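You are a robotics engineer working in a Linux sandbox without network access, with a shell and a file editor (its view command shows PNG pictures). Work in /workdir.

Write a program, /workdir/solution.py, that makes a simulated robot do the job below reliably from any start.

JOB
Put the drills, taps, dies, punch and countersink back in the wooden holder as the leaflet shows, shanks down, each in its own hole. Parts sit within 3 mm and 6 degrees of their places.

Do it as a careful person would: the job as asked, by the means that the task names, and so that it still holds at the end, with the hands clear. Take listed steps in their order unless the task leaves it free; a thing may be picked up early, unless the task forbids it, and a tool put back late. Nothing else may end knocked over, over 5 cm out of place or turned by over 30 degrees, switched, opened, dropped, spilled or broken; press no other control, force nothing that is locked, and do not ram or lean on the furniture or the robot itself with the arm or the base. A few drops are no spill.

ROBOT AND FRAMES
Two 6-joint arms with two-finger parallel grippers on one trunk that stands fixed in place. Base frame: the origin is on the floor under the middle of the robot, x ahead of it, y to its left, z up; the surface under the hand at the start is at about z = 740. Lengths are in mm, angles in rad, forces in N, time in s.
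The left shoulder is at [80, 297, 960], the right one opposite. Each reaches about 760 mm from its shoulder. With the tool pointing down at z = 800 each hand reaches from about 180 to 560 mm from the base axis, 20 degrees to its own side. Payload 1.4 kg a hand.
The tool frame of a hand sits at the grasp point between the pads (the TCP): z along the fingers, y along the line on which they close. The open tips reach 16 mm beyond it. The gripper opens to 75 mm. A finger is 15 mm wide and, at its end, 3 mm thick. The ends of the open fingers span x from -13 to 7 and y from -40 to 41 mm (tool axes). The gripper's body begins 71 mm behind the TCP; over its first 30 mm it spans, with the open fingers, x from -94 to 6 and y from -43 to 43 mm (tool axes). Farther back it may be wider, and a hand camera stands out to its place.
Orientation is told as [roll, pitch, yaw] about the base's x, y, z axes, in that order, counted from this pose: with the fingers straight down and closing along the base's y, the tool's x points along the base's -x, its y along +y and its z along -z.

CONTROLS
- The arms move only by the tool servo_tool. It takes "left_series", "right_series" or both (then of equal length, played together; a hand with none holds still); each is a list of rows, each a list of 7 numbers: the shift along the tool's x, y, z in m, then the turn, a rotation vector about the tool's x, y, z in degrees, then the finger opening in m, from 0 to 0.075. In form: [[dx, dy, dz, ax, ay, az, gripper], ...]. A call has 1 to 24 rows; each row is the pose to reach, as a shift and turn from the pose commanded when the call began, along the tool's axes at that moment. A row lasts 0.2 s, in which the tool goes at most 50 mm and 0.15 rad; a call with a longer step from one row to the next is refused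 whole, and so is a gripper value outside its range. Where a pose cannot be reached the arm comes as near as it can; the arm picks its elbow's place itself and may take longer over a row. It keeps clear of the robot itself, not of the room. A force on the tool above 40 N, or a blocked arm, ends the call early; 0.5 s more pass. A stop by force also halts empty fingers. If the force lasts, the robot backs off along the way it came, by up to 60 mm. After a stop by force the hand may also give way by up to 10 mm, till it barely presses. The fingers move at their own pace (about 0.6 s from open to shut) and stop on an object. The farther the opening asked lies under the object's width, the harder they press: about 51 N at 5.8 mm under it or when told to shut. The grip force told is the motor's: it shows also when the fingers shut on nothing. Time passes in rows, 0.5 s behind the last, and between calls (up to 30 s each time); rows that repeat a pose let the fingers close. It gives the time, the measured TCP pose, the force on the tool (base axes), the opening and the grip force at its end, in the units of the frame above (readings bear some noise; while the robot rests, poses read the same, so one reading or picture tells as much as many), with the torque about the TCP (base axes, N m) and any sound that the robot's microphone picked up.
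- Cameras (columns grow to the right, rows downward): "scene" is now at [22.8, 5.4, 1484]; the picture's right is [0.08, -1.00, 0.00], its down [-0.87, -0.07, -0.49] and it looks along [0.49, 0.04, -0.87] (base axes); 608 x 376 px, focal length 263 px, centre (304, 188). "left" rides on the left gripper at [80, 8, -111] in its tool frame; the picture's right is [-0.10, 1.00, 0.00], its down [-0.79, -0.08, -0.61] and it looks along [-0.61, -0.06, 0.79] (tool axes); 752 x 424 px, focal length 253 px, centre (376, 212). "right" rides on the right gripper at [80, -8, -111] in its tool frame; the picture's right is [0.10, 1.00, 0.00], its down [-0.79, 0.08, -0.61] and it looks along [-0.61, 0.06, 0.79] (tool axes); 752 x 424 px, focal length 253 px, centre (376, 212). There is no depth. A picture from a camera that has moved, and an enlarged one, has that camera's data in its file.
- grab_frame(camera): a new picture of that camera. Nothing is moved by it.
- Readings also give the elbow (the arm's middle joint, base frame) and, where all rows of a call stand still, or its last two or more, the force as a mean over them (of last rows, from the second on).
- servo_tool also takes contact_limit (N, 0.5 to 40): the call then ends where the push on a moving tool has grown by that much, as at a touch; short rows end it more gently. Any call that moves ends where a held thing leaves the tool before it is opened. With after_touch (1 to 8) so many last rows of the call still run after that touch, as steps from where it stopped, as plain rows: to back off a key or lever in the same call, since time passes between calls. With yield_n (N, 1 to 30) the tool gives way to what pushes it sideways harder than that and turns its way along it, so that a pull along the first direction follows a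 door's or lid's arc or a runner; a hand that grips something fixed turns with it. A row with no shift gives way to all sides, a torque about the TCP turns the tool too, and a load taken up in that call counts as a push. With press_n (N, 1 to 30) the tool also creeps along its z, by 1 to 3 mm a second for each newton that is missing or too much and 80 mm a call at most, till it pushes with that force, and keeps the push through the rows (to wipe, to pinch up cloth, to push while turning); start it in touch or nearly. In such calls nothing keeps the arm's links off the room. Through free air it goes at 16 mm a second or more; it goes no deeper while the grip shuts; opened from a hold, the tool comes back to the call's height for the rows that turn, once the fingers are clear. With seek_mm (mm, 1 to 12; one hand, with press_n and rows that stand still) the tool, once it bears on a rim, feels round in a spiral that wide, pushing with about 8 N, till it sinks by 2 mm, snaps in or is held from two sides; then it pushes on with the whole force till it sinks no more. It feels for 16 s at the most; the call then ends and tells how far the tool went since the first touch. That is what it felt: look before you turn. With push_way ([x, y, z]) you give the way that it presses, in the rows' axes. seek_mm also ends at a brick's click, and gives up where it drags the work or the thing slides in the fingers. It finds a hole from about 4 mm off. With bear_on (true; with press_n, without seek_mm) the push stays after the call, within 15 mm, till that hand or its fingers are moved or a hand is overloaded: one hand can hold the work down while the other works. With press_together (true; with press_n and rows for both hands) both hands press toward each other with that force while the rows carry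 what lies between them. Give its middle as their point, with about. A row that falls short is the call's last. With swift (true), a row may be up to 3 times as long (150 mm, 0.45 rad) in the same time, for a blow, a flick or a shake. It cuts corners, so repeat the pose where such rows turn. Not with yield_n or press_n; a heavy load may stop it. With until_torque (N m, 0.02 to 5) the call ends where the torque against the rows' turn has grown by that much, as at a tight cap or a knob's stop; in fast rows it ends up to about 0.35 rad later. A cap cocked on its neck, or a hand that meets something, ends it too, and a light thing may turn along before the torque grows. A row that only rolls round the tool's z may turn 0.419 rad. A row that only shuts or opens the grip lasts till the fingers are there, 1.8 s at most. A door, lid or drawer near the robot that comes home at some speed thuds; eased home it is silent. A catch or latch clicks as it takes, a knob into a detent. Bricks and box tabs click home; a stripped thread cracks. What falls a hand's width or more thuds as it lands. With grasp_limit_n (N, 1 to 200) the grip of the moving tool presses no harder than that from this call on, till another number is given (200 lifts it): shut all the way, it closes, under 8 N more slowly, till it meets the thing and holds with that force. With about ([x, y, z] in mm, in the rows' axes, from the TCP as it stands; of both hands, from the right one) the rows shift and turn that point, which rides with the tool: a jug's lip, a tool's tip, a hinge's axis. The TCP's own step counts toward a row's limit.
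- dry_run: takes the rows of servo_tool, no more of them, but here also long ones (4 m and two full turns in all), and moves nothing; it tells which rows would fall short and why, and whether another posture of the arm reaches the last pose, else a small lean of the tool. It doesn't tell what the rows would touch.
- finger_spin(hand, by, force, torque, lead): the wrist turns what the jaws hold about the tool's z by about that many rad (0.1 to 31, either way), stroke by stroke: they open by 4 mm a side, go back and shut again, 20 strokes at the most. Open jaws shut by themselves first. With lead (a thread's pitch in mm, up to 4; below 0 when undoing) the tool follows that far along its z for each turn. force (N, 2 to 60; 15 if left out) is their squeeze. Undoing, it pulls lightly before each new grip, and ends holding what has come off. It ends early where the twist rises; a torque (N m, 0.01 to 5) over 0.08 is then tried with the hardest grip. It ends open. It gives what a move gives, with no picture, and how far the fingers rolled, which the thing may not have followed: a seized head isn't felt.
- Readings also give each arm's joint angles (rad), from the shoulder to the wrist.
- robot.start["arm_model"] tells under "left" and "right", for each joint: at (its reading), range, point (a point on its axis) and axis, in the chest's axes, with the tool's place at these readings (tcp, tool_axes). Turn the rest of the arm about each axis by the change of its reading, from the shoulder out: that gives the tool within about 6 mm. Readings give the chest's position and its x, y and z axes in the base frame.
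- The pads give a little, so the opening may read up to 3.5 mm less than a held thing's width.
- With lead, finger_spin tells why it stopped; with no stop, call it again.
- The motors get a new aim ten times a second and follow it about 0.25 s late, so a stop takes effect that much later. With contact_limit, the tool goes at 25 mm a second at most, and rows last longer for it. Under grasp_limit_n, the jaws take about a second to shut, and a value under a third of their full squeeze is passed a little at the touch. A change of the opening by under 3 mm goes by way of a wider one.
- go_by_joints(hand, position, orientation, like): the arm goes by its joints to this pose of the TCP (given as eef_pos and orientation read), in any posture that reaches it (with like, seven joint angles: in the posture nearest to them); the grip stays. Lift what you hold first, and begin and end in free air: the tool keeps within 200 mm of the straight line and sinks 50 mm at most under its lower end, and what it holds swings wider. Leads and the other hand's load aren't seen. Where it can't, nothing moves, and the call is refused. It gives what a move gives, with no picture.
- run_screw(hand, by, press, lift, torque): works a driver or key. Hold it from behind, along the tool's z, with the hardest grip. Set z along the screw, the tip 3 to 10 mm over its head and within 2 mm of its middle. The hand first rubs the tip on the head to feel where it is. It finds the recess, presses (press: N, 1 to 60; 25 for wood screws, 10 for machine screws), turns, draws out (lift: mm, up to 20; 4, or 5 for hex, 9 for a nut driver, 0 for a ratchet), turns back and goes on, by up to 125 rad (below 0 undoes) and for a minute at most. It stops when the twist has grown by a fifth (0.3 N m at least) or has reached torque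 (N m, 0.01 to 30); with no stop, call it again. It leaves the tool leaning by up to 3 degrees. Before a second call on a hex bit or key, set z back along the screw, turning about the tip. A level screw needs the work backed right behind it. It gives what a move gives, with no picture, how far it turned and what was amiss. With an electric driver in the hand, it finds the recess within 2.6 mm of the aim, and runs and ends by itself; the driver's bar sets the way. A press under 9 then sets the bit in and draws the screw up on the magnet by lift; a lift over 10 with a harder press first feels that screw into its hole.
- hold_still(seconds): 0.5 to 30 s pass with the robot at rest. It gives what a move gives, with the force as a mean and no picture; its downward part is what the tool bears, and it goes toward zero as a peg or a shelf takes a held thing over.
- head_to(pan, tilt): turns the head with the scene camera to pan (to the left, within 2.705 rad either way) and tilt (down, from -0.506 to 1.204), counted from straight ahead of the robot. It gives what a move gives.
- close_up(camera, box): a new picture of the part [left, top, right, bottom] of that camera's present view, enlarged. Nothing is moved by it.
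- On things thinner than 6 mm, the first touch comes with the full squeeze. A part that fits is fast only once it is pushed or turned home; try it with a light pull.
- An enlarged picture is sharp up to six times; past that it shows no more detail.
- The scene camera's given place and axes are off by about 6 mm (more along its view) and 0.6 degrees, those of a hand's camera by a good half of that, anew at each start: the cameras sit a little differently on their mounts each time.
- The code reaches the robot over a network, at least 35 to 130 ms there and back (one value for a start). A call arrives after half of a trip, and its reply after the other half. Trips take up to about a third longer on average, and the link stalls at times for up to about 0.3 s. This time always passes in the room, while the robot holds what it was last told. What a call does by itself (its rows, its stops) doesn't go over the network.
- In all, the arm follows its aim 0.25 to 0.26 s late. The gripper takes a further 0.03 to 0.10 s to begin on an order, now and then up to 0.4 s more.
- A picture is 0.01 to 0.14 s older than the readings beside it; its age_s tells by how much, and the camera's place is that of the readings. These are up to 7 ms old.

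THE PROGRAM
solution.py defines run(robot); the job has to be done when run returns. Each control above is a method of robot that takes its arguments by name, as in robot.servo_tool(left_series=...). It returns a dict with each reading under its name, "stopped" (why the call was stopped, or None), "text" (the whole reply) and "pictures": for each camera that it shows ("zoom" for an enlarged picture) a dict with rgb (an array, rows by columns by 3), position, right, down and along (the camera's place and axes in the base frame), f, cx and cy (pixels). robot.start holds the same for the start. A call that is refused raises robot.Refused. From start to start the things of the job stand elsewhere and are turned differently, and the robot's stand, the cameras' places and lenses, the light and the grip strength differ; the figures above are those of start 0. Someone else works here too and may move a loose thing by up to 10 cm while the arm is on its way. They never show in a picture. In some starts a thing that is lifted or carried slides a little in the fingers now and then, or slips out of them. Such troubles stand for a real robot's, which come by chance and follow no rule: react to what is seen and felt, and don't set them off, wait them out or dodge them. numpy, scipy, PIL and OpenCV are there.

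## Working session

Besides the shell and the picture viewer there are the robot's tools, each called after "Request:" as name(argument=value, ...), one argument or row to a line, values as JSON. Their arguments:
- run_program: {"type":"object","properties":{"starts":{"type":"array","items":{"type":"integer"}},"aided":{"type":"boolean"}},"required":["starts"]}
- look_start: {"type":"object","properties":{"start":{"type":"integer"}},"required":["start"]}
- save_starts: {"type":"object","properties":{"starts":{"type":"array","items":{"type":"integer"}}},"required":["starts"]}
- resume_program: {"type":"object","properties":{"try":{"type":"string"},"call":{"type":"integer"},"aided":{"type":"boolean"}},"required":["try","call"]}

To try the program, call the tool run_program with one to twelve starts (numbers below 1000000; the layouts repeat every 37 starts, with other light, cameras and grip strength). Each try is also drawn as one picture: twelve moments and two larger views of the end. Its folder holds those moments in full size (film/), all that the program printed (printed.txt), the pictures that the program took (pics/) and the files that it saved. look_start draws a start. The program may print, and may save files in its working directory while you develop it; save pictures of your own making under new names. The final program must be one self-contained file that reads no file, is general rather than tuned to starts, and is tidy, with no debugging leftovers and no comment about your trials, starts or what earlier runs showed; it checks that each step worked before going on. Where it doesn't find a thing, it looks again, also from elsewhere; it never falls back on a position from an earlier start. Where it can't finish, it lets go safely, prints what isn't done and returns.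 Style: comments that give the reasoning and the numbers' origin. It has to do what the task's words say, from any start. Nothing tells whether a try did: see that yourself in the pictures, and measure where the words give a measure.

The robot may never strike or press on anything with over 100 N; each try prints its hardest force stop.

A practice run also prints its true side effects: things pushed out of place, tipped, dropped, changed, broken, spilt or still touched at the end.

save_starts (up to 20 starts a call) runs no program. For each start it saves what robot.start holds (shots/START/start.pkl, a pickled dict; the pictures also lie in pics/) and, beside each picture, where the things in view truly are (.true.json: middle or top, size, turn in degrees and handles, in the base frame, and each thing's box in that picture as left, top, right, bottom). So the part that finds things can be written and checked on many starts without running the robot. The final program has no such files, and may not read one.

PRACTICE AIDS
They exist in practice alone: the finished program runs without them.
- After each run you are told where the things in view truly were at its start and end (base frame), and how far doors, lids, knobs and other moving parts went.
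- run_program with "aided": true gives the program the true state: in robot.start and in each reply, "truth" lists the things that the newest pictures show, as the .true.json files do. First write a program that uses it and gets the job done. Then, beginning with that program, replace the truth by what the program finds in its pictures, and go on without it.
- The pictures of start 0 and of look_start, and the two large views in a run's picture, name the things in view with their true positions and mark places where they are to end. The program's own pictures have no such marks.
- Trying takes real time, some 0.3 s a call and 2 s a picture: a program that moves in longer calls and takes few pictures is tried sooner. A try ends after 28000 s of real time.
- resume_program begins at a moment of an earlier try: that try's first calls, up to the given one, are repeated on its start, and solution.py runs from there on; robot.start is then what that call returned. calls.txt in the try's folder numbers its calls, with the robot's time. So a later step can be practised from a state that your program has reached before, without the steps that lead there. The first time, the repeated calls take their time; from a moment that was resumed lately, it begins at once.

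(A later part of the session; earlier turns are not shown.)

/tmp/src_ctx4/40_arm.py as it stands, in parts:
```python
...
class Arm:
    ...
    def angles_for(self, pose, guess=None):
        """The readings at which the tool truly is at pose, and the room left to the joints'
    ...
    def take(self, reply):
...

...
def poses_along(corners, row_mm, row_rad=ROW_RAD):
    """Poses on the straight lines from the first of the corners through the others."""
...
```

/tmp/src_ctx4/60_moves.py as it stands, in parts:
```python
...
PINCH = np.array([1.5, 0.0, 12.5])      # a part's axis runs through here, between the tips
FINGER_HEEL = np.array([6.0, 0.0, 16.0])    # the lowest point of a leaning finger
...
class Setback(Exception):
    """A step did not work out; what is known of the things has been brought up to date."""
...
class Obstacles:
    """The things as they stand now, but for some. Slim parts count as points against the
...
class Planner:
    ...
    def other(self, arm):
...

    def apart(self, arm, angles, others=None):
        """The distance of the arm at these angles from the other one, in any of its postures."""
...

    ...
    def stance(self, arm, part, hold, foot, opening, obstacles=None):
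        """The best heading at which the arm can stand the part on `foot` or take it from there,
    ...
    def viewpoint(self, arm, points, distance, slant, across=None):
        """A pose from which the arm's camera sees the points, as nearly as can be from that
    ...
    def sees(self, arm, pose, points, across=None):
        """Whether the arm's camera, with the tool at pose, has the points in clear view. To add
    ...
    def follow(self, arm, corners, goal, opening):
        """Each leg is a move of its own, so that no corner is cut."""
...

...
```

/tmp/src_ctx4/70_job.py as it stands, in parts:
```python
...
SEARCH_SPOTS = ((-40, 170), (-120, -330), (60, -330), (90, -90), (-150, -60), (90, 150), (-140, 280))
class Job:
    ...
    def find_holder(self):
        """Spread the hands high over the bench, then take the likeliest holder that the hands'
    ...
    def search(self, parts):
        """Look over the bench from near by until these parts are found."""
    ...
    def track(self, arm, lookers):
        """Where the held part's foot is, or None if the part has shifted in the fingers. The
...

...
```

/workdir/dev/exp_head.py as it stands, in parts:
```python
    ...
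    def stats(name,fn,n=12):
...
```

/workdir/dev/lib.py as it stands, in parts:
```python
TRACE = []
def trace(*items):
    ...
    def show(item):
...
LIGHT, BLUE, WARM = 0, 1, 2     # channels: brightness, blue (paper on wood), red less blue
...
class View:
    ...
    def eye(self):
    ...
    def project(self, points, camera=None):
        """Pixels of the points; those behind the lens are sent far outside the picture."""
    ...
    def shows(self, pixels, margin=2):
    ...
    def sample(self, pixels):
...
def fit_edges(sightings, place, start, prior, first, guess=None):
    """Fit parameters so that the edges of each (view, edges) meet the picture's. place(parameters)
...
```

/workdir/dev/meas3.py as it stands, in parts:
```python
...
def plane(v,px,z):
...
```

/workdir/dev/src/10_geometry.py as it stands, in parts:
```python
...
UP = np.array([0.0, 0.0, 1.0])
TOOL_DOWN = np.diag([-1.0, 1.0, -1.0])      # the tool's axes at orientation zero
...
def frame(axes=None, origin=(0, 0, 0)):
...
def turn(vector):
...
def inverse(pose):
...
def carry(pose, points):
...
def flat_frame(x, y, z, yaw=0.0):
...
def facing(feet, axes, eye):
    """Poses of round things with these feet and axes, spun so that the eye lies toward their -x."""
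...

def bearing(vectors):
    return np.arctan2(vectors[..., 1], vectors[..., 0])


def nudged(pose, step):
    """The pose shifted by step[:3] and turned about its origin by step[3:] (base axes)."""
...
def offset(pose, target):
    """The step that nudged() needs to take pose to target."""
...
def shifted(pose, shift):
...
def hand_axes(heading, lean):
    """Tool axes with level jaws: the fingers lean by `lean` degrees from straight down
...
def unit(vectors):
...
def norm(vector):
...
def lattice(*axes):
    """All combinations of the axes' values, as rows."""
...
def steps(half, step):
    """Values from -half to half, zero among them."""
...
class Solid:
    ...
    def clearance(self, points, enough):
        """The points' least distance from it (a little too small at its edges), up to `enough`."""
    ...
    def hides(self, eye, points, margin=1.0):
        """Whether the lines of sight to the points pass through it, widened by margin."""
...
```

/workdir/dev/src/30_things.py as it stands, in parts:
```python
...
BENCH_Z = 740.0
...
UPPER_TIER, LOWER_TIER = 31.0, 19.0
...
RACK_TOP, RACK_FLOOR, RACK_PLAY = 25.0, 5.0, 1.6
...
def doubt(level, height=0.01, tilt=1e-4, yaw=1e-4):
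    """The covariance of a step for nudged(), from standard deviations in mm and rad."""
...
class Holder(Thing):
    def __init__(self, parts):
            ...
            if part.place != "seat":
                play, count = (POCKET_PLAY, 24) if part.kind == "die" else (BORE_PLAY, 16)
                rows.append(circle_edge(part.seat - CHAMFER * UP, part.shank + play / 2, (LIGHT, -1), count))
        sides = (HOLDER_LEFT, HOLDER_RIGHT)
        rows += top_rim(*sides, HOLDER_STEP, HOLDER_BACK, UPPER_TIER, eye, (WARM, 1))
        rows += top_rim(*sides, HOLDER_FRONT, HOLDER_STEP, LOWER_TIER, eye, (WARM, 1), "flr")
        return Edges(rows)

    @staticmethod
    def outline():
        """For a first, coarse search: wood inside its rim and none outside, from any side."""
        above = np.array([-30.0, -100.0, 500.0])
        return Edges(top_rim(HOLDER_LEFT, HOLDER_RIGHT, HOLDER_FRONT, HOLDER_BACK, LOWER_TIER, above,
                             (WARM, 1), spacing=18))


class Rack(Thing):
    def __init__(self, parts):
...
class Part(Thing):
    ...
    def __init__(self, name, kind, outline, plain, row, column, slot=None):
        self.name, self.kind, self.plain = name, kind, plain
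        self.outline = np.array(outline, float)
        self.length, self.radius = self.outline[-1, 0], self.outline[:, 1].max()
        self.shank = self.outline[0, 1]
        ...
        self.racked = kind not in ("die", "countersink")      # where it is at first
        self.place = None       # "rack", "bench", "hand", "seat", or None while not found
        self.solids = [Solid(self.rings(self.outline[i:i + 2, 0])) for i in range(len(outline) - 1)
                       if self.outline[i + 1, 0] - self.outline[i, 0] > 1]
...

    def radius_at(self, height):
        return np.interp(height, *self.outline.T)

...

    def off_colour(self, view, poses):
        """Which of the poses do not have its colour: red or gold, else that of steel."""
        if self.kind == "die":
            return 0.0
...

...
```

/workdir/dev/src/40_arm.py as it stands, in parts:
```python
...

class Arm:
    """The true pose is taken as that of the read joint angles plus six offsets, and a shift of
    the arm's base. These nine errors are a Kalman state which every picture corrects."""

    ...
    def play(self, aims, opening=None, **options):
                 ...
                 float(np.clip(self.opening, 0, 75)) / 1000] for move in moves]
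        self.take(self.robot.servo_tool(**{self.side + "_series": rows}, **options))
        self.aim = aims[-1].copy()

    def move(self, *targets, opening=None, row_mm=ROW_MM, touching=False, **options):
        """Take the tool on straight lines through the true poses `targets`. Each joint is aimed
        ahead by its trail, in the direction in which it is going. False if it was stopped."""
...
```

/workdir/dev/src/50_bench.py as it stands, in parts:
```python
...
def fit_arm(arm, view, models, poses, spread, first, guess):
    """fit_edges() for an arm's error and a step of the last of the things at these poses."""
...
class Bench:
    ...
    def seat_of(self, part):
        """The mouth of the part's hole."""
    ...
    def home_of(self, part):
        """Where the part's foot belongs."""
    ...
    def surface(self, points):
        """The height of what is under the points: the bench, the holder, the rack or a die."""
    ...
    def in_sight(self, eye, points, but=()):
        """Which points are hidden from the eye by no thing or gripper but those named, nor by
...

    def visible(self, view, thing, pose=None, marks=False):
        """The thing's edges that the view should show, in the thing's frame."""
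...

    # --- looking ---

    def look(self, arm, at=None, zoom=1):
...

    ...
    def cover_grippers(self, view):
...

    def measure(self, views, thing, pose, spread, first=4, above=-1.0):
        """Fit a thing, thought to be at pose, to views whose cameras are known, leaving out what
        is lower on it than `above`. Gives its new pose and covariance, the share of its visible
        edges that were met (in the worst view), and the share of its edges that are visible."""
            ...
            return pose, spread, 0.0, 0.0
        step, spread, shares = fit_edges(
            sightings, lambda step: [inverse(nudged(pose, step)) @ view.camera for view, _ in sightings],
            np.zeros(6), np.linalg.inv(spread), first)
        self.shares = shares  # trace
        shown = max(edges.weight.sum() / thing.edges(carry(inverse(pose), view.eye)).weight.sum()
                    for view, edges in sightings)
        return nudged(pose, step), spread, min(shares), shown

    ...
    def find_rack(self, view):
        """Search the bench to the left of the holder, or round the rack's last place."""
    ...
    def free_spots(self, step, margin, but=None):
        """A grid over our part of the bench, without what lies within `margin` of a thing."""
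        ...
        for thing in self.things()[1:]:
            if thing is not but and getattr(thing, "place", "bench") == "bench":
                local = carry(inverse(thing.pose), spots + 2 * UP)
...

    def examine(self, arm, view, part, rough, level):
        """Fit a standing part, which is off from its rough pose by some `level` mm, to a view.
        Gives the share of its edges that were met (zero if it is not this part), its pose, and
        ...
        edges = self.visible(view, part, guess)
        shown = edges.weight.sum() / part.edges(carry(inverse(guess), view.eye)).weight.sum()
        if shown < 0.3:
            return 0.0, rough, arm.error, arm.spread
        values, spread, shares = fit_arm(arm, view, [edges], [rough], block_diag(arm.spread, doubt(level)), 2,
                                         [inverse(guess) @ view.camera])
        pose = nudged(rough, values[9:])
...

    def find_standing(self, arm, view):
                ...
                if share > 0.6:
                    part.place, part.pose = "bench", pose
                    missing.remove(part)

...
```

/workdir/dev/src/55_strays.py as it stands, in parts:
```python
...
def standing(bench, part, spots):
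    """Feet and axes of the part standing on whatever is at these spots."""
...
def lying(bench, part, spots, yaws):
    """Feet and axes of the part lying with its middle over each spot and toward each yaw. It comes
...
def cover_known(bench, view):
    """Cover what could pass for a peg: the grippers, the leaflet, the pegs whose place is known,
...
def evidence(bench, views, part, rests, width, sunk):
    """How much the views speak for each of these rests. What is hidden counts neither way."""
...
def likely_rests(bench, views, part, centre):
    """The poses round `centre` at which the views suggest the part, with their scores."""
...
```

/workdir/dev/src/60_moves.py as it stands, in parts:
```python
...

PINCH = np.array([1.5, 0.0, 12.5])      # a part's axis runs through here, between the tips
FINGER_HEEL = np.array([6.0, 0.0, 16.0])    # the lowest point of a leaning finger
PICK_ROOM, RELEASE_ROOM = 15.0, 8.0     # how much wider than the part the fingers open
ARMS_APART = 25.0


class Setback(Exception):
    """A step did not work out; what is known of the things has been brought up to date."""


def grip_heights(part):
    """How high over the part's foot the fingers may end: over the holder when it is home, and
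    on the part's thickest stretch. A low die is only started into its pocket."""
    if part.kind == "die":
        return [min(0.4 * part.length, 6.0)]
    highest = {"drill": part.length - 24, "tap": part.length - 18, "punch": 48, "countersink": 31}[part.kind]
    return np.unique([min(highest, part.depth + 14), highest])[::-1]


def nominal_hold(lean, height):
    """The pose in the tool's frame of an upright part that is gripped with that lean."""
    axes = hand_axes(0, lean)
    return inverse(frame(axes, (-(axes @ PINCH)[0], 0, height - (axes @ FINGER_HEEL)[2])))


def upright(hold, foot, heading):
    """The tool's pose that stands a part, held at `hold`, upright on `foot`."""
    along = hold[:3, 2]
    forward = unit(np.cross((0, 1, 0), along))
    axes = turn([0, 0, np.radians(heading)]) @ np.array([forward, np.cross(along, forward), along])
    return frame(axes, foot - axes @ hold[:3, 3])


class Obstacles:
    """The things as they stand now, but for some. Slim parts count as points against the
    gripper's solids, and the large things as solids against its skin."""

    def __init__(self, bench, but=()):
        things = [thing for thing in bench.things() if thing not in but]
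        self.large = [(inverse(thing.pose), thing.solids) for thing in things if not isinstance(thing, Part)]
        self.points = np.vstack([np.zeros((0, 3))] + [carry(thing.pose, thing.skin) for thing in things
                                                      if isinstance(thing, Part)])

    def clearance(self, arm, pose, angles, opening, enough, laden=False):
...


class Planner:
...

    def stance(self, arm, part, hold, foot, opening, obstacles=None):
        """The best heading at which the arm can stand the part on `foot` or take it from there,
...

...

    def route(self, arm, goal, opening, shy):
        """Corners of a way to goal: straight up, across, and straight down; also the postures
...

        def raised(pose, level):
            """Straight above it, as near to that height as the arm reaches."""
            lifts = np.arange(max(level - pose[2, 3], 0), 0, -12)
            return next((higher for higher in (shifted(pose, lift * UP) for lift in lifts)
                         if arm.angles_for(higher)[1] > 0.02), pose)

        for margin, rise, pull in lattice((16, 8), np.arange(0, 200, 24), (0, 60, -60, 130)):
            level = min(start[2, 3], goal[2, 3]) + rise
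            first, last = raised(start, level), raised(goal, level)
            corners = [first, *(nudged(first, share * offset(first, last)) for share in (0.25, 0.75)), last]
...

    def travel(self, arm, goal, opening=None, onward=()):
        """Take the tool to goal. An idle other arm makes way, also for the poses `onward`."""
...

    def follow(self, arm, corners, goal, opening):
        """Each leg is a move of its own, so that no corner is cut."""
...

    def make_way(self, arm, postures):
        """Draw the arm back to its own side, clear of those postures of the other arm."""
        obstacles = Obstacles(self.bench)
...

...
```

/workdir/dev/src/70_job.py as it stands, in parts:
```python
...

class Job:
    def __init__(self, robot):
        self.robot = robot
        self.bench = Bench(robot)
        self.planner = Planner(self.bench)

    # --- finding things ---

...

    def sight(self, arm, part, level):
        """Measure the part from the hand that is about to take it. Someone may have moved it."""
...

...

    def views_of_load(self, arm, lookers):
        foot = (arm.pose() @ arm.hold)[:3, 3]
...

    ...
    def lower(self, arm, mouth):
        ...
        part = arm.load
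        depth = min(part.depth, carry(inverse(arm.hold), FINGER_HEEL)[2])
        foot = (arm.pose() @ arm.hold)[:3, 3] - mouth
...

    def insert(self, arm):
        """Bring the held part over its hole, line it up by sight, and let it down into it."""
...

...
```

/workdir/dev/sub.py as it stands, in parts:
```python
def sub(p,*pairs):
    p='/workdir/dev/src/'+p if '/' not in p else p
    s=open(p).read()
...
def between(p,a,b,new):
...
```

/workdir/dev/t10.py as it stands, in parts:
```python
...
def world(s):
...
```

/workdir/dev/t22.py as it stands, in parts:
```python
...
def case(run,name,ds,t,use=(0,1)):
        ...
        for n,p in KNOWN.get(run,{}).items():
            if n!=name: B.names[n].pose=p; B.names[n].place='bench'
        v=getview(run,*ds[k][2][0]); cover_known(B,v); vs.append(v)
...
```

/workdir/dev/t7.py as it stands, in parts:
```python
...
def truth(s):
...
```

```bash
cd /workdir/dev; export OMP_NUM_THREADS=1; cat > /tmp/e5.py <<'E'
import sys; sys.path.insert(0,'/workdir/dev')
from sub import *
sub('10_geometry.py',('''def bearing(vectors):''','''def tilt(pose):
    """Degrees between the pose's z and the vertical."""
    return np.degrees(np.arccos(np.clip(pose[2, 2], -1, 1)))


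def bearing(vectors):'''))
sub('30_things.py',('''        self.place = None       # "rack", "bench", "hand", "seat", or None while not found
''','''        self.place = None       # "rack", "loose", "hand", "seat", or None while it is missing
        self.last = None        # where its middle was when it went missing
'''),('''    def radius_at(self, height):''','''    def middle(self, pose):
        return carry(pose, self.length / 2 * UP)

    def forget(self):
        """It is not where it was thought to be."""
        self.last, self.place, self.pose = self.middle(self.pose), None, None

    def radius_at(self, height):'''),
('''    def off_colour(self''','''    def roughness(self, view, pose, shows):
        """How much more the brightness changes along its flutes or thread than along the same
        stretch from its other end, as a logarithm. shows(points) tells which can be seen."""
        pose = facing(pose[None, :3, 3], pose[:3, 2], view.eye)[0]
        lag = 0.7 if self.kind == "tap" else 0.6 * self.radius     # half a thread's or a flute's width
        heights, swings = lattice(np.arange(max(self.plain, self.length / 2) + 2, self.length - 5, 0.3), steps(0.6, 0.3)).T
        changes = []
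        for stretch in (heights, self.length - lag - heights):
            points = carry(pose, np.c_[-self.shank * np.cos(swings), self.shank * np.sin(swings), stretch])
            points = points[shows(points)]
            if len(points) < 0.3 * len(heights):
                return 0.0
            lower, upper = (view.sample(view.project(points + s * lag * pose[:3, 2])[None])[0, :, LIGHT] for s in (0, 1))
            changes.append(np.median(np.abs(upper - lower) / (upper + lower + 40)) + 0.004)
        return np.log(changes[0] / changes[1])

    def off_colour(self'''))
sub('50_bench.py',('first=4, above=-1.0):','first=4, above=-1.0, slack=0.0):'),
('''leaving out what
        is lower on it than `above`.''','''to `slack` mm, leaving out
        what is lower on it than `above`.'''),
('''        step, spread, shares = fit_edges(
            sightings, lambda step: [inverse(nudged(pose, step)) @ view.camera for view, _ in sightings],
            np.zeros(6), np.linalg.inv(spread), first)
''','''        spread = block_diag(spread, *[np.eye(3) * slack ** 2] * (len(sightings) if slack else 0))

        def place(values):
            shifts = values[6:].reshape(-1, 3) if slack else np.zeros((len(sightings), 3))
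            return [inverse(nudged(pose, values[:6])) @ shifted(view.camera, shift)
                    for (view, _), shift in zip(sightings, shifts)]

        step, spread, shares = fit_edges(sightings, place, np.zeros(len(spread)), np.linalg.inv(spread), first)
'''),('return nudged(pose, step), spread, min(shares), shown','return nudged(pose, step[:6]), spread[:6, :6], min(shares), shown'),
('getattr(thing, "place", "bench") == "bench"','getattr(thing, "place", "loose") == "loose"'),
('part.place, part.pose = "bench", pose','part.place, part.pose = "loose", pose'),
('''Fit a standing part, which''','''Fit a part, which'''),
('''        values, spread, shares = fit_arm(arm, view, [edges], [rough], block_diag(arm.spread, doubt(level)), 2,
''','''        freedom = doubt(level, 1, 0.02, 0.04) if tilt(rough) > 0.5 else doubt(level)
        values, spread, shares = fit_arm(arm, view, [edges], [rough], block_diag(arm.spread, freedom), 2,
'''))
open('/workdir/dev/src/55_strays.py','a').write('''

def refine(bench, views, part, pose):
    """Fit the part to enlarged views from a pose that is a few mm and degrees off. Gives how
    well it suits them, from about 0 to 1, and the pose."""
    sunk = max(bench.surface(pose[None, :3, 3])[0] - pose[2, 3], 0) if tilt(pose) < 45 else 0
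    sunk *= sunk > 10
    leans = lattice(steps(0.12, 0.03), steps(0.12, 0.03), [1])
    shifts = lattice(steps(3, 1), steps(3, 1), steps(2, 2) if sunk or part.kind == "die" else steps(8, 1))
    for width in (1.5, 1.0):
        middles = part.middle(pose) + shifts @ pose[:3, :3].T
        rests = middles - part.length / 2 * pose[:3, 2], pose[:3, 2]
        middle = middles[np.argmax(evidence(bench, views, part, rests, width, sunk) - 0.003 * np.abs(shifts).sum(1))]
        axes = unit(leans @ pose[:3, :3].T)
        rests = middle - part.length / 2 * axes, axes
        scores = evidence(bench, views, part, rests, width, sunk) - 0.1 * np.abs(leans[:, :2]).sum(1)
        pose = facing(*rests, views[0].eye)[np.argmax(scores)]
    pose, _, share, shown = bench.measure(views, part, pose, doubt(1.5, 1.5, 0.04, 0.04), 1.5, slack=0.5)
    rough = 0.0
    if part.kind in ("drill", "tap") and tilt(pose) > 45:
        rough = sum(part.roughness(view, pose, lambda points: view.shows(view.project(points))
                                   & bench.in_sight(view.eye, points)) for view in views)
    trace("refine", carry(inverse(bench.holder.pose), part.middle(pose)).round(), round(tilt(pose)), round(np.degrees(bearing(pose[:3, 2]))), np.array([scores.max(), share, shown, rough]))
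    return scores.max() + 0.5 * share + 0.15 * np.clip(rough, -2, 1), pose


def find_stray(bench, lookers, part, centre):
    """Search round `centre` with the cameras of these arms. Gives the part's pose, or None."""
    def look(*enlarged):
        views = [bench.look(arm, *enlarged) for arm in lookers]
        for view in views:
            cover_known(bench, view)
        return views

    likely = sorted(likely_rests(bench, look(), part, centre), key=lambda entry: -entry[0])
    spots, close, found = [], [], [(0.6, None)]
    for score, pose in likely[:9]:
        if score < likely[0][0] - 0.45:
            break
        middle = part.middle(pose)
        near = [views for spot, views in zip(spots, close) if norm(spot - middle) < 25]
        if not near:
            spots.append(middle)
            close.append(look(middle, 3.5))
        ends = [pose] + [pose @ frame(turn([np.pi, 0, 0]), part.length * UP)] * (part.kind in ("drill", "tap") and tilt(pose) > 45)
        found += [refine(bench, (near or close)[-1], part, pose) for pose in ends]
    return max(found, key=lambda entry: entry[0])[1]
''')
between('60_moves.py','PINCH =','class Obstacles','''PINCH = np.array([1.5, 0.0, 12.5])      # a part's axis runs through here, between the tips
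FINGER_END = np.array([(6.0, 0.0, 16.0), (-6.0, 0.0, 16.0)])    # the two corners of a tip
PICK_ROOM, RELEASE_ROOM = 15.0, 8.0     # how much wider than the part the fingers open
ARMS_APART = 25.0
FULL_SCORE = 17.0


def lies(pose):
    return tilt(pose) > 45


def grip_heights(part):
    """How high over the part's foot the fingers may end: over the holder when it is home, and
    on the part's thickest stretch. A low die is only started into its pocket."""
    if part.kind == "die":
        return [min(0.4 * part.length, 6.0)]
    highest = {"drill": part.length - 24, "tap": part.length - 18, "punch": 48, "countersink": 31}[part.kind]
    return np.unique([min(highest, part.depth + 14), highest])[::-1]


def grip_height(hold):
    """How high over the foot of a part, held at `hold`, the fingers end."""
    return carry(inverse(hold), FINGER_END)[:, 2].min()


def nominal_hold(lean, height, beyond=None):
    """The pose in the tool's frame of a part that stands upright when the hand has that lean.
    The tips reach `beyond` its axis if that is given."""
    axes, way = hand_axes(0, lean), np.sign(lean)
    ends = FINGER_END @ axes.T
    ahead = (axes @ PINCH)[0] if beyond is None else way * ((way * ends[:, 0]).max() - beyond)
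    return inverse(frame(axes, (-ahead, 0, height - ends[:, 2].min())))


def holds_for(part, start, goal):
    """The holds to be tried for taking the part from one pose to another, each with its cost."""
    if not lies(start):
        # At 30 degrees the hand's camera sees the foot well and the body clears the pegs.
        return [(abs(lean - 30) / 10, nominal_hold(lean, height))
                for lean in (30, 40, 20, 50, 55, 10, 60, 0) for height in grip_heights(part)]
    # Between lying and upright the hand turns by 90 degrees, and it can lean by 33 one way and by
    # 60 the other before its body or its camera meets the bench. To lay a peg down again, any
    # lean will do. A low grip is near a long drill's centre of mass.
    leans = (90, -90, 110, -110, 70, -70, 130, -130, 145, -145) if goal is None or lies(goal) else (57, 49)
    heights = [*grip_heights(part)[::-1], 10]
    return [(abs(abs(lean) - abs(leans[0])) / 15 + rank, nominal_hold(lean, height, min(part.radius_at(height + 9), 7)))
            for lean in leans for rank, height in enumerate(heights)]


def holding(hold, pose):
    """The tool's pose that puts a part, held at `hold`, along the z of `pose`, with the jaws
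    closing along its y."""
    along = hold[:3, 2]
    forward = unit(np.cross((0, 1, 0), along))
    axes = pose[:3, :3] @ [forward, np.cross(along, forward), along]
    return frame(axes, pose[:3, 3] - axes @ hold[:3, 3])


''')
sub('60_moves.py',('''    def __init__(self, bench, but=()):
        things = [thing for thing in bench.things() if thing not in but]
        self.large = [(inverse(thing.pose), thing.solids) for thing in things if not isinstance(thing, Part)]
        self.points = np.vstack([np.zeros((0, 3))] + [carry(thing.pose, thing.skin) for thing in things
                                                      if isinstance(thing, Part)])
''','''    def __init__(self, bench, but=(), home=()):
        """The parts `home` count as put back, and so does one that has gone missing, as it may
        have fallen into its hole."""
        self.large = [(inverse(thing.pose), thing.solids) for thing in bench.things() if not isinstance(thing, Part)]
        skins = [part.skin + bench.home_of(part) if part in home or part.pose is None else carry(part.pose, part.skin)
                 for part in bench.parts if part not in but and (part.place or part.last is not None)]
        self.points = np.vstack([np.zeros((0, 3)), *skins])
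'''))
between('60_moves.py','    def stance(','    # --- looking ---','''    def stance(self, arm, part, hold, rest, opening, obstacles):
        """How the arm can best put the part on the axis of the pose `rest` or take it from there,
        going straight down and up. Gives a score, which is negative if it cannot, and that pose
        spun for holding()."""
        foot = rest[:3, 3]
        if lies(rest):
            level = facing(foot[None], rest[:3, 2], foot - np.sign(hold[0, 2]) * UP)[0]
            spins, dislike = steps(30, 15), 0.2
        else:
            level = facing(foot[None], rest[:3, 2], arm.base)[0]
            spins, dislike = steps(70, 10), 0.05
        best = (-1.0, level)
        for spin in sorted(spins, key=abs):
            spun = level @ flat_frame(0, 0, 0, np.radians(spin))
            lowest = holding(hold, spun)
            # At a die or a lying peg the lower tip is meant to come down on the surface.
            spared = 6 + opening / 2 * abs(lowest[2, 1]) if part.kind == "die" or lies(rest) else 0
            ceiling = score = FULL_SCORE - dislike * abs(spin)
            angles = None
            for lift in (spared, 25, 70):
                if score <= best[0]:
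                    break
                pose = shifted(lowest, lift * UP)
                angles, room = arm.angles_for(pose, angles)
                clear = obstacles.clearance(arm, pose, angles, opening, 9) if room > 0.03 else 0
                # Room of 9 mm and 0.2 rad is all that the errors of a move can use up.
                score = min(score, ceiling - 9 + clear - 20 * max(0.2 - room, 0) if clear > 2.5 else -1)
                if any(solid.hides((pose @ arm.mount)[:3, 3], foot[None], 8)[0] for solid in arm.trunk):
                    score = min(score, 0.5)
            if score > best[0]:
                best = (score, spun)
        return best

    def grip(self, part, start, goal, home=(), least=-20.0):
        """The best arm and pose of its tool to take the part from the pose `start` to `goal` (or
        just up), with the parts `home` put back. None if there is none that scores over `least`."""
        obstacles, width = Obstacles(self.bench, [part], home), 2 * part.radius
        best = (least, None)
        for arm in sorted(self.bench.arms, key=lambda arm: norm(start[:3, 3] - arm.base)):
            # An arm that reaches far across leaves the other one no room to watch.
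            crossing = max(0, -start[1, 3] * np.sign(arm.base[1]) - 40) / 30
            for cost, hold in holds_for(part, start, goal):
                needed = max(best[0] + cost + crossing, 0)
                if needed >= FULL_SCORE:
                    continue
                score, spun = self.stance(arm, part, hold, start, width + PICK_ROOM, obstacles)
                if score > needed and goal is not None:
                    score = min(score, self.stance(arm, part, hold, goal, width + RELEASE_ROOM, obstacles)[0])
                if score > needed:
                    best = (score - cost - crossing, (arm, holding(hold, spun)))
        return best[1]

    def layouts(self, part, like):
        """Poses in which the part can be put on the bench, well clear of its edge and all else,
        lying if it lies in the pose `like`: the nearest to that first."""
        bench, room = self.bench, part.length / 2 if lies(like) else part.radius
        spots = bench.free_spots(25, max(room + 12, 45), but=part)
        ahead, aside, _ = carry(inverse(bench.holder.pose), spots).T
        spots = spots[(ahead > room - 205) & (ahead < 30) & (np.abs(aside + 50) < 390 - room)]
        for spot in sorted(spots, key=lambda spot: norm(spot - like[:3, 3]))[::2]:
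            rests = lying(bench, part, spot[None], np.arange(8) * np.pi / 4) if lies(like) else (spot[None], UP)
            yield from facing(*rests, spot + (-1, 0, 1000))

    def staging(self, part, home=()):
        """A grip that takes the part to a pose on the bench from which it can be put back with
        ease once the parts `home` are, and that pose. None if there is none."""
        goal = frame(None, self.bench.home_of(part))
        if self.grip(part, part.pose, None):
            for rest in self.layouts(part, part.pose):
                grip = self.grip(part, rest, goal, home, least=10) and self.grip(part, part.pose, rest)
                if grip:
                    return grip, rest
        return None

''')
sub('60_moves.py',('''    def make_way(self, arm, postures):
        """Draw the arm back to its own side, clear of those postures of the other arm."""''','''    def make_way(self, arm, postures=None):
        """Draw the arm back to its own side, clear of the other arm, or of those postures of it."""'''))
sub('40_arm.py',('''class Arm:
''','''class Setback(Exception):
    """A step did not work out; what is known of the things has been brought up to date."""


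class Arm:
'''),('''        self.take(self.robot.servo_tool(**{self.side + "_series": rows}, **options))
''','''        try:
            self.take(self.robot.servo_tool(**{self.side + "_series": rows}, **options))
        except self.robot.Refused as refusal:
            raise Setback(f"a move of the {self.side} arm was refused: {refusal}") from refusal
'''))
E
python3 /tmp/e5.py; cat > /tmp/e6.py <<'E'
import sys; sys.path.insert(0,'/workdir/dev')
from sub import *
between('70_job.py','    def sight(self','    def views_of_load','''    def watch(self, spot):
        """Have both hands' cameras look at the spot, from two sides. Gives the arms that do."""
        planner, lookers, across = self.planner, [], None
        for arm in sorted(self.bench.arms, key=lambda arm: norm(spot - arm.base)):
            pose = planner.viewpoint(arm, spot[None], 280, 45 if lookers else 25, across)
            if pose is None and lookers:
                pose = planner.viewpoint(arm, spot[None], 280, 45)
            if pose is not None and planner.try_travel(arm, pose, 70, shy=bool(lookers)):
                lookers.append(arm)
                across = np.degrees(bearing(pose[:3, 2]))
        return lookers

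    def search_stray(self, part):
        """Look for a part that has gone missing: round its last place, then farther and farther."""
        bench = self.bench
        spots = carry(bench.holder.pose, [(*spot, 0) for spot in SEARCH_SPOTS])
        for x, y, _ in (part.last, *sorted(spots, key=lambda spot: norm(spot - part.last))):
            spot = np.array([x, y, BENCH_Z + UPPER_TIER + 10])
            lookers = self.watch(spot)
            pose = find_stray(bench, lookers, part, spot) if lookers else None
            if pose is not None:
                return self.settle(part, pose)

    def settle(self, part, pose):
        """Note where the part has been seen, and whether that is home. The bounds leave room for
        the hole's play and the errors of sight, and lie within the job's 3 mm and 6 degrees."""
        miss = pose[:3, 3] - self.bench.home_of(part)
        trace("settle", part.name, miss, tilt(pose))
        if norm(miss[:2]) < 2.0 and abs(miss[2]) < (2.0 if part.kind == "die" else 3.0) and tilt(pose) < 4.5:
            part.place, part.pose = "seat", frame(None, self.bench.home_of(part))
            return
        feet, _ = standing(self.bench, part, pose[None, :3, 3])
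        flat = tilt(pose) < 4 and abs(feet[0, 2] - pose[2, 3]) < 3
        part.place, part.pose = "loose", frame(None, feet[0]) if flat else pose

    def sight(self, arm, part, level):
        """Measure the part from the hand that is about to take it. Someone may have moved it."""
        bench = self.bench
        view = bench.look(arm, part.middle(part.pose) if lies(part.pose) else carry(part.pose, min(part.length, 20) * UP), 2)
        if part.place == "rack":
            if bench.rack not in view.anchors:
                view = bench.look(arm)
                bench.cover_grippers(view)
                bench.find_rack(view)
                raise Setback("the rack is not where it was")
        elif bench.shown(view, part, part.pose) > 0.35:
            share, pose, error, spread = bench.examine(arm, view, part, part.pose, level)
            if share < (0.3 if part.kind == "tap" else 0.45):
                part.forget()
                raise Setback(f"the {part.name} is not where it was")
            part.pose, arm.error, arm.spread = pose, error, spread

    # --- taking a part ---

    def pick(self, part, arm, tool):
        """Take the part, with the tool at that pose if the part is where it is thought to be."""
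        bench, planner = self.bench, self.planner
        grasp, flat = inverse(part.pose) @ tool, lies(part.pose)
        way = UP if flat or part.kind == "die" else part.pose[:3, 2]

        def over(lift):
            return shifted(part.pose @ grasp, lift * way)

        clear = carry(part.pose, part.skin)[:, 2].max() - carry(tool, FINGER_END)[:, 2].min() + 22
        planner.travel(arm, over(clear), 2 * part.radius + PICK_ROOM, onward=[over(0)])
        bench.look(arm)
        self.sight(arm, part, 3)
        if norm(offset(arm.pose(), over(clear))[:2]) > 2:
            planner.move(arm, over(clear - 8))
        # The arm comes to rest some millimetres high or low. A lying peg is only caught from
        # right on the surface, so there the tips are aimed under it, which the soft arm takes up.
        allowed = np.array((4.0, 2.5) if flat else (1.5, 0.2 * part.length) if part.kind == "die" else (2.0, 4.0))
        for attempt in range(5):
            planner.move(arm, over(12), over(-3 if flat else 0), row_mm=8 if flat else 12, touching=flat)
            self.sight(arm, part, 1.2)
            miss = offset(arm.pose(), over(0))
            trace("pick miss", miss[:3], np.degrees(miss[3:]))
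            if np.all(np.array([norm(miss[:2]), abs(miss[2])]) < allowed * (1 + attempt / 5)):
                break
        else:
            raise Setback(f"the fingers do not come to rest at the {part.name}")
        arm.grip(0, rows=4)
        trace("gap", part.name, arm.gap)
        if not self.holds(arm, part):
            arm.grip(2 * part.radius + PICK_ROOM, rows=3)
            planner.move(arm, shifted(arm.pose(), clear * way))
            part.forget()
            raise Setback(f"the {part.name} is not between the fingers")
        arm.load, arm.hold, part.place = part, centred(inverse(arm.pose()) @ part.pose), "hand"
        planner.move(arm, shifted(arm.pose(), (RACK_TOP + 5) * way), row_mm=10)

    @staticmethod
    def holds(arm, part):
        """The pads give, so the gap may read up to 3.5 mm under the part's width."""
        return 2 * part.shank - 4 < arm.gap < 2 * part.radius + 2

    # --- putting it down ---

    def post_watcher(self, arm, spot, heading):
        """Have the other hand's camera look at the spot from the side. Gives the arms that see it."""
        planner, watcher = self.planner, self.planner.other(arm)
        points = spot + np.outer((4, 12, 22), UP)
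        if not planner.sees(watcher, watcher.pose(), points, heading):
            pose = planner.viewpoint(watcher, points, 290, 55, heading)
            if pose is None or not planner.try_travel(watcher, pose, 60, shy=True):
                return [arm]
            self.bench.look(watcher)
        return [watcher, arm]

''')
sub('70_job.py',('depth = min(part.depth, carry(inverse(arm.hold), FINGER_HEEL)[2])','depth = min(part.depth, grip_height(arm.hold))'))
between('70_job.py','    def insert(self',None,'''    def stand(self, arm):
        """The frame for holding() at the mouth of the held part's hole."""
        bench, part = self.bench, arm.load
        # Even if it has slid up in the fingers, they stay over the holder.
        depth = part.depth if part.kind == "die" else min(part.depth, grip_height(arm.hold) - 8)
        score, spun = self.planner.stance(arm, part, arm.hold, frame(None, bench.seat_of(part) - depth * UP),
                                          2 * part.radius + RELEASE_ROOM, Obstacles(bench, [part]))
        if score < 0 or depth < 0.5 * part.depth:
            raise Setback(f"the {part.name} cannot be put in as it is held")
        return shifted(spun, depth * UP)

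    def insert(self, arm):
        """Bring the held part over its hole, line it up by sight, and let it down into it."""
        bench, planner, part = self.bench, self.planner, arm.load
        mouth, stand = bench.seat_of(part), self.stand(arm)

        def over(lift):
            return holding(arm.hold, shifted(stand, lift * UP))

        planner.travel(arm, over(25), onward=[over(-part.depth)])
        bench.look(arm)
        lookers = self.post_watcher(arm, mouth, np.degrees(bearing(stand[:3, 0])))
        # The base joint has backlash, so it is always brought in from the same side.
        aside = 5 * np.cross(UP, unit((mouth - arm.base) * [1, 1, 0]))
        foot = None
        for attempt in range(14):
            if foot is None:
                before = over(0)
                self.gauge(arm, lookers)
                if norm(offset(before, over(0))[3:]) > 0.06:
                    stand = self.stand(arm)     # it has swung, so the hand leans otherwise
                    planner.move(arm, over(30))
            planner.move(arm, shifted(over(20), aside), over(12), over(4), row_mm=8)
            foot = self.track(arm, lookers)
            trace("hover miss", None if foot is None else foot - mouth)
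            if foot is None:
                planner.move(arm, over(25))
            elif norm((foot - mouth)[:2]) <= min(1.0 + 0.1 * attempt, 1.5):
                if self.lower(arm, mouth):
                    break
                planner.move(arm, shifted(arm.pose(), 30 * UP))
                foot = None
        else:
            raise Setback(f"the {part.name} does not go into its hole")
        self.release(arm, frame(None, bench.home_of(part)))
        self.check(part, lookers)

    def check(self, part, lookers):
        """See whether the part, which is thought to be in its hole, sits there as it should."""
        bench = self.bench
        views = [bench.look(looker, bench.seat_of(part), 2.5) for looker in lookers]
        pose, _, share, _ = bench.measure(views, part, part.pose, doubt(1, 3 if part.kind == "die" else 1, 0.05), 3)
        trace("check", part.name, bench.shares)
        if share > 0.4:
            self.settle(part, pose)
        if part.place != "seat":
            part.forget()

    def set_down(self, arm, rests):
        """Put the held part on the bench, in the first of these poses that the arm can give it."""
        planner, part = self.planner, arm.load
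        obstacles = Obstacles(self.bench, [part])
        for rest in rests:
            score, spun = planner.stance(arm, part, arm.hold, rest, 2 * part.radius + RELEASE_ROOM, obstacles)
            tool = holding(arm.hold, spun)
            if score > 0 and planner.try_travel(arm, shifted(tool, 25 * UP)):
                self.bench.look(arm)
                planner.move(arm, shifted(tool, -2 * UP), row_mm=6, touching=True)
                self.bench.look(arm)
                miss = (arm.pose() @ arm.hold)[:3, 3] - rest[:3, 3]
                trace("set down", part.name, miss)
                return self.release(arm, shifted(rest, miss * [1, 1, 0]))
        raise Setback(f"there is no place to put the {part.name} down")

    def release(self, arm, pose):
        """Let go of the part, which should then be at that pose, and lift the hand off it."""
        part = arm.load
        arm.grip(2 * part.radius + RELEASE_ROOM, rows=3)
        arm.load = arm.hold = None
        part.place, part.pose = "loose", pose
        self.planner.move(arm, shifted(arm.pose(), 30 * UP), row_mm=12)

    # --- the steps, and what to do when one fails ---

    def recover(self, setbacks):
        """After a setback: feel whether a held part is still there, and get clear. If that
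        was not enough, also put the part down, so that it is taken afresh."""
        planner = self.planner
        for arm in self.bench.arms:
            part = arm.load
            if part:
                arm.grip(0, rows=3)
                part.pose = arm.pose() @ arm.hold
                if not self.holds(arm, part):
                    trace("LOST", part.name, carry(inverse(self.bench.holder.pose), part.pose[:3, 3]), arm.gap)
                    arm.load = arm.hold = None
                    part.forget()
            if arm.pose()[2, 3] < BENCH_Z + 130:
                planner.move(arm, planner.raised(arm, arm.pose(), arm.pose()[2, 3] + 36))
        if setbacks % 2 == 0:
            for arm in self.bench.arms:
                if arm.load:
                    self.put_aside(arm)
            for arm in self.bench.arms:
                planner.make_way(arm)

    def put_aside(self, arm):
        """Lay the held part on the bench if the hold allows that, else stand it there."""
        part, here = arm.load, arm.pose()[:3, 3]
        steep = abs(arm.hold[0, 2]) > 0.8 and part.kind != "die"
        likes = [frame(turn([0, np.pi / 2, 0]), here)] * steep + [frame(None, here)]
        self.set_down(arm, (rest for like in likes for rest in self.planner.layouts(part, like)))

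    def stage(self, part, home=()):
        """Move the part to where it is easier to take. Gives whether there was such a place."""
        plan = self.planner.staging(part, home)
        trace("staging", part.name, plan and carry(inverse(self.bench.holder.pose), part.middle(plan[1])))
        if plan:
            (arm, tool), rest = plan
            self.pick(part, arm, tool)
            self.set_down(arm, [rest])
        return bool(plan)

    def advance(self, part):
        """Take the next step with the part. False if there is none for now."""
        bench = self.bench
        if part.place is None:
            self.search([part]) if part.last is None else self.search_stray(part)
            return part.place is not None
        if part.place == "hand":
            self.insert(next(arm for arm in bench.arms if arm.load))
            return True
        grip = self.planner.grip(part, part.pose, frame(None, bench.home_of(part)))
        trace("grip", part.name, grip and (grip[0].side, round(tilt(grip[1] @ frame(TOOL_DOWN)))))
        if not grip:
            return self.stage(part)
        self.pick(part, *grip)
        return True

    def attempt(self, step, *arguments):
        """Gives what the step gives, or None after a setback."""
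        try:
            return step(*arguments)
        except Setback as setback:
            trace("SETBACK", str(setback))
            self.setbacks += 1
            try:
                self.recover(self.setbacks)
            except Setback as further:
                trace("SETBACK2", str(further))
        return None

    def put_back(self, part):
        self.setbacks = 0
        for _ in range(STEPS_PER_TURN):
            if part.place == "seat" or self.attempt(self.advance, part) is False:
                break
        for arm in self.bench.arms:
            for _ in range(3):
                if arm.load:
                    self.attempt(self.put_aside, arm)

    def clear_the_way(self):
        """Move out now what will be hard to get at once the parts before it stand in the holder."""
        parts = self.bench.parts
        for index, part in enumerate(parts):
            goal = frame(None, self.bench.home_of(part))
            if part.place == "loose" and not self.planner.grip(part, part.pose, goal, parts[:index]):
                self.attempt(self.stage, part, parts[:index])

    def work(self):
        self.find_holder()
        self.search(self.bench.parts)
        self.clear_the_way()
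        for _ in range(2):
            for part in self.bench.parts:
                self.put_back(part)
        for arm in self.bench.arms:
            self.planner.make_way(arm)


def run(robot):
    Job(robot).work()
''')
sub('70_job.py',('''        self.planner = Planner(self.bench)
''','''        self.planner = Planner(self.bench)
        self.setbacks = 0       # with the part that is being put back
'''),('''

class Job:''','''STEPS_PER_TURN = 14     # a part takes two steps, and up to six more each time that it falls


class Job:'''))
sub('60_moves.py',('''def holding(hold, pose):''','''def centred(hold):
    """The hold once the closing jaws have drawn the part into their middle plane."""
    grip = grip_height(hold) + 4
    along = unit(hold[:3, 2] * [1, 0, 1])
    return frame(turn(np.cross(hold[:3, 2], along)) @ hold[:3, :3], carry(hold, grip * UP) * [1, 0, 1] - grip * along)


def holding(hold, pose):'''),
('''        def raised(pose, level):
            """Straight above it, as near to that height as the arm reaches."""
            lifts = np.arange(max(level - pose[2, 3], 0), 0, -12)
            return next((higher for higher in (shifted(pose, lift * UP) for lift in lifts)
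                         if arm.angles_for(higher)[1] > 0.02), pose)

''',''),('first, last = raised(start, level), raised(goal, level)','first, last = self.raised(arm, start, level), self.raised(arm, goal, level)'),
('''    def route(self, arm''','''    @staticmethod
    def raised(arm, pose, level):
        """Straight above the pose, as near to that height as the arm reaches."""
        lifts = np.arange(max(level - pose[2, 3], 0), 0, -12)
        return next((higher for higher in (shifted(pose, lift * UP) for lift in lifts)
                     if arm.angles_for(higher)[1] > 0.02), pose)

    def route(self, arm'''))
between('60_moves.py','    def travel(self','    def follow(','''    def try_travel(self, arm, goal, opening=None, onward=(), shy=False):
        """Take the tool to goal; False if there is no way. Unless this arm is shy, an idle other
        arm makes way, also for the poses `onward`."""
        opening = arm.opening if opening is None else opening
        widest, shy = max(opening, arm.gap), shy or self.other(arm).load is not None
        route = self.route(arm, goal, widest, shy)
        if route and not shy:
            postures = route[1] + [arm.angles_for(pose, route[1][-1])[0] for pose in onward]
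            if min(self.apart(arm, angles) for angles in postures) < ARMS_APART:
                self.make_way(self.other(arm), postures)
                route = self.route(arm, goal, widest, shy=True)
        if route:
            self.follow(arm, route[0], goal, opening)
        return bool(route)

    def travel(self, arm, goal, opening=None, onward=()):
        if not self.try_travel(arm, goal, opening, onward):
            raise Setback("there is no free way")

''')
sub('50_bench.py',('''    # --- looking ---
''','''    def shown(self, view, thing, pose):
        """The share of the thing's edges that the view should show."""
        whole = thing.edges(carry(inverse(pose), view.eye))
        return self.visible(view, thing, pose).weight.sum() / whole.weight.sum()

    # --- looking ---
'''),('''        shown = max(edges.weight.sum() / thing.edges(carry(inverse(pose), view.eye)).weight.sum()
                    for view, edges in sightings)
''','''        shown = max(self.shown(view, thing, pose) for view, _ in sightings)
'''),('''        shown = edges.weight.sum() / part.edges(carry(inverse(guess), view.eye)).weight.sum()
''','''        shown = self.shown(view, part, guess)
'''))
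E
python3 /tmp/e6.py; ./build.sh dev/harness.py; sed -i 's/p.place=.bench./p.place="loose"/' t10.py t22.py; sed -i "s/place='bench'/place='loose'/" t22.py
cat > t13.py <<'E'
# kinematic dry test of the job logic (no vision, perfect arms); t13.py [-d] LAYOUTS  (-d: random drops)
from t10 import *
import traceback,random
class V0: anchors=[]
def fake(s):
    B=world(s); J=Job(B.robot); J.bench=B; J.planner=Planner(B); J.stats=dict(moves=0,solo=0,way=0,minapart=999)
    if 'leaflet' not in truth(s): B.leaflet.pose=B.holder.pose@frame(None,(100,-100,0))
    for a in B.arms:
        def move(*targets,opening=None,a=a,**k):
            J.stats['moves']+=1
            if opening is not None and not a.load: a.opening=a.gap=opening
            for p in poses_along([a.pose(),*targets],20):
                a.angles,room=a.angles_for(p,a.angles)
                if room<0: raise RuntimeError('unreachable')
                J.stats['minapart']=min(J.stats['minapart'],round(J.planner.apart(a,a.angles)))
            if k.get('touching') and targets[-1][2,3]<800: a.angles=a.angles_for(shifted(targets[-1],1.5*UP),a.angles)[0]
            return True
        def grip(opening,a=a,**k):
            a.opening=opening; a.gap=opening or 2*J.cur.radius-1
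        a.move,a.grip=move,grip
        a.move(frame(hand_axes(0,5),(290,230*np.sign(a.base[1]),970)),opening=60)
    J.stats['minapart']=999
    B.look=lambda *a,**k:V0; J.sight=lambda *a:None
    def gauge(arm,lookers): J.stats['solo']+=len(lookers)<2
    J.gauge=gauge; J.track=lambda a,l:(a.pose()@a.hold)[:3,3]
    def check(p,l): p.place='seat'
    J.check=check; J.search=lambda *a:None
    _pick=J.pick
    def pick(p,*a): J.cur=p; return _pick(p,*a)
    J.pick=pick
    mw=J.planner.make_way
    def make_way(*a): J.stats['way']+=1; return mw(*a)
    J.planner.make_way=make_way
    return J
if __name__=='__main__':
  for s in map(int,sys.argv[1:]):
    J=fake(s); t=time.time(); lib.TRACE.clear(); J.find_holder=lambda:True
    try: J.work()
    except Exception as e: print(traceback.format_exc()[-700:])
    print(s,*[f'{k} {v}' for k,v in J.stats.items()],round(time.time()-t),'left',[p.name for p in J.bench.parts if p.place not in('seat',None)],[l for l in lib.TRACE if 'SETB' in l or 'staging' in l][:5],flush=True)
E
(python3 t13.py 0 2 10 > /tmp/a.txt 2>&1 &  python3 t13.py 12 4 21 > /tmp/b.txt 2>&1; wait); cat /tmp/a.txt /tmp/b.txt
```

```text
0 moves 185 solo 0 way 8 minapart 14 18 left [] []
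2 moves 184 solo 0 way 8 minapart 33 17 left [] []
10 moves 179 solo 0 way 7 minapart 28 14 left [] []
12 moves 182 solo 0 way 8 minapart 39 16 left [] []
4 moves 183 solo 0 way 8 minapart 21 16 left [] []
21 moves 177 solo 0 way 8 minapart 36 16 left [] []
```

```bash
cd /workdir/dev; export OMP_NUM_THREADS=1; cat > t24.py <<'E'
# kinematic test with a random lying peg: t24.py first last
from t13 import *
def setup(n):
    rng=np.random.default_rng(n); s=int(rng.integers(37)); k=int(rng.integers(10)); J=fake(s); B=J.bench; p=B.parts[k]
    if p.place is None: return None
    for q in B.parts[:k]: q.place='seat'; q.pose=frame(None,B.home_of(q))
    a,b=p.pose[:3,3].copy(),B.home_of(p); p.place='loose'
    while True:
        u=rng.choice([0,1,rng.random()]); yaw=rng.random()*2*np.pi
        c=a+u*(b-a)+np.r_[np.cos(yaw),np.sin(yaw),0]*p.length*.45+np.r_[rng.normal(size=2)*rng.choice([5,40]),0]
        p.pose=facing(*lying(B,p,c[None],np.array([yaw])),c+(1,0,1000))[0]
        O=Obstacles(B,[p]); sk=carry(p.pose,p.skin)
        if cdist(sk,O.points).min()>3 and tilt(p.pose)>65 and tilt(p.pose)<115 and all(so.clearance(carry(inverse(B.leaflet.pose),sk),5)>1 for so in B.leaflet.solids) and carry(inverse(B.holder.pose),sk)[:,0].min()>-215: break
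    return J,B,p,s
if __name__=='__main__':
  for n in (range(int(sys.argv[1]),int(sys.argv[2])) if len(sys.argv)==3 else map(int,sys.argv[1:])):
    r=setup(n)
    if not r: continue
    J,B,p,s=r; lib.TRACE.clear(); t=time.time(); m=carry(inverse(B.holder.pose),p.middle(p.pose)).round(); yaw=round(np.degrees(bearing(p.pose[:3,2]))); e=''
    try: J.put_back(p)
    except Exception as x: e=repr(x)+str([f.name for f in traceback.extract_tb(x.__traceback__)[2:-1]])
    sb=[l[8:30] for l in lib.TRACE if 'SETB' in l]; st=sum('staging' in l for l in lib.TRACE)
    if p.place=='seat' and not sb: print('ok',st,round(time.time()-t),flush=True)
    else: print('FAIL' if p.place!='seat' else 'hick',n,'L',s,p.name,m,yaw,round(tilt(p.pose)),p.place,st,round(time.time()-t),len(sb),sb[:2],e,flush=True)
E
(timeout 550 python3 t24.py 0 40 > /tmp/a.txt 2>&1 &  timeout 550 python3 t24.py 40 80 > /tmp/b.txt 2>&1; wait); cat /tmp/a.txt /tmp/b.txt | grep -v "^ok"; cat /tmp/a.txt /tmp/b.txt | grep "^ok" | awk '{n[$2]++; t[$2]+=$3; if($3>m)m=$3} END{for(k in n) print k,n[k],t[k]/n[k]; print m}'
```

```text
hick 6 L 16 M16 tap [-53.  44.  29.] 135 0 seat 1 5 2 ['there is no free way', 'there is no free way'] 
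hick 10 L 28 countersink [-87.  65.   8.] 54 0 seat 1 8 2 ['there is no free way', 'there is no free way'] 
FAIL 14 L 5 M8 tap [-153.  293.    4.] 168 89 loose 0 51 14 ['there is no free way', 'there is no free way'] 
hick 16 L 19 M16 tap [-24.  47.  22.] 125 0 seat 1 5 2 ['there is no free way', 'there is no free way'] 
hick 17 L 27 M8 tap [-93.  21.  15.] 133 0 seat 1 7 2 ['there is no free way', 'there is no free way'] 
FAIL 20 L 33 8.5 mm drill [-75.  31.   4.] -172 90 loose 1 1 0 [] 
FAIL 21 L 11 M10 tap [41. 38. 17.] -15 109 loose 1 1 0 [] 
FAIL 22 L 28 6.8 mm drill [ 7. 73.  3.] -125 90 loose 1 53 13 ['there is no free way', 'there is no free way'] 
hick 24 L 14 6.8 mm drill [-52.  25.  22.] -178 0 seat 1 9 2 ['there is no free way', 'there is no free way'] 
FAIL 25 L 18 10.2 mm drill [-48. 215.  20.] 132 90 loose 1 59 14 ['there is no place to p', 'the 10.2 mm drill cann'] 
hick 32 L 32 10.2 mm drill [ 21. -71.  36.] 116 0 seat 2 10 2 ['there is no place to p', 'the 10.2 mm drill cann'] 
hick 33 L 32 punch [-73.  22.  20.] 92 0 seat 1 8 2 ['there is no free way', 'there is no free way'] 
FAIL 34 L 2 14 mm drill [-157.   99.   21.] -126 109 loose 1 10 0 [] 
hick 35 L 3 6.8 mm drill [31. 98. 28.] -68 0 seat 2 10 2 ['there is no place to p', 'the 6.8 mm drill canno'] 
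hick 42 L 3 M10 tap [ -88. -128.   19.] -109 0 seat 1 7 2 ['there is no free way', 'there is no free way'] 
hick 43 L 18 M12 tap [   8. -122.   36.] -58 0 seat 1 9 2 ['there is no free way', 'there is no free way'] 
hick 44 L 24 10.2 mm drill [ 38. 133.  30.] -116 0 seat 1 18 2 ['there is no free way', 'there is no free way'] 
FAIL 50 L 28 M10 tap [-15. 126.  29.] 145 88 loose 1 58 13 ['there is no free way', 'there is no free way'] 
FAIL 53 L 27 14 mm drill [ 24. -90.  38.] -24 90 loose 1 8 0 [] 
hick 57 L 2 M12 tap [53. 85.  5.] 123 0 seat 2 7 2 ['there is no place to p', 'the M12 tap cannot be '] 
FAIL 58 L 18 6.8 mm drill [ 8. -7. 34.] -170 90 loose 1 60 13 ['there is no free way', 'there is no free way'] 
hick 59 L 29 M16 tap [ -31. -134.   32.] 136 0 seat 1 5 2 ['there is no place to p', 'the M16 tap cannot be '] 
FAIL 60 L 6 6.8 mm drill [53. 44. 20.] 142 65 loose 1 1 0 [] 
FAIL 61 L 15 6.8 mm drill [ 76. -77.   3.] -105 90 loose 1 1 0 [] 
FAIL 70 L 23 6.8 mm drill [25. 78. 28.] 83 90 loose 1 1 0 [] 
hick 77 L 2 M10 tap [ 9. 84.  4.] 120 0 seat 1 7 2 ['there is no free way', 'there is no free way'] 
0 17 0.941176
1 37 3.64865
12
```

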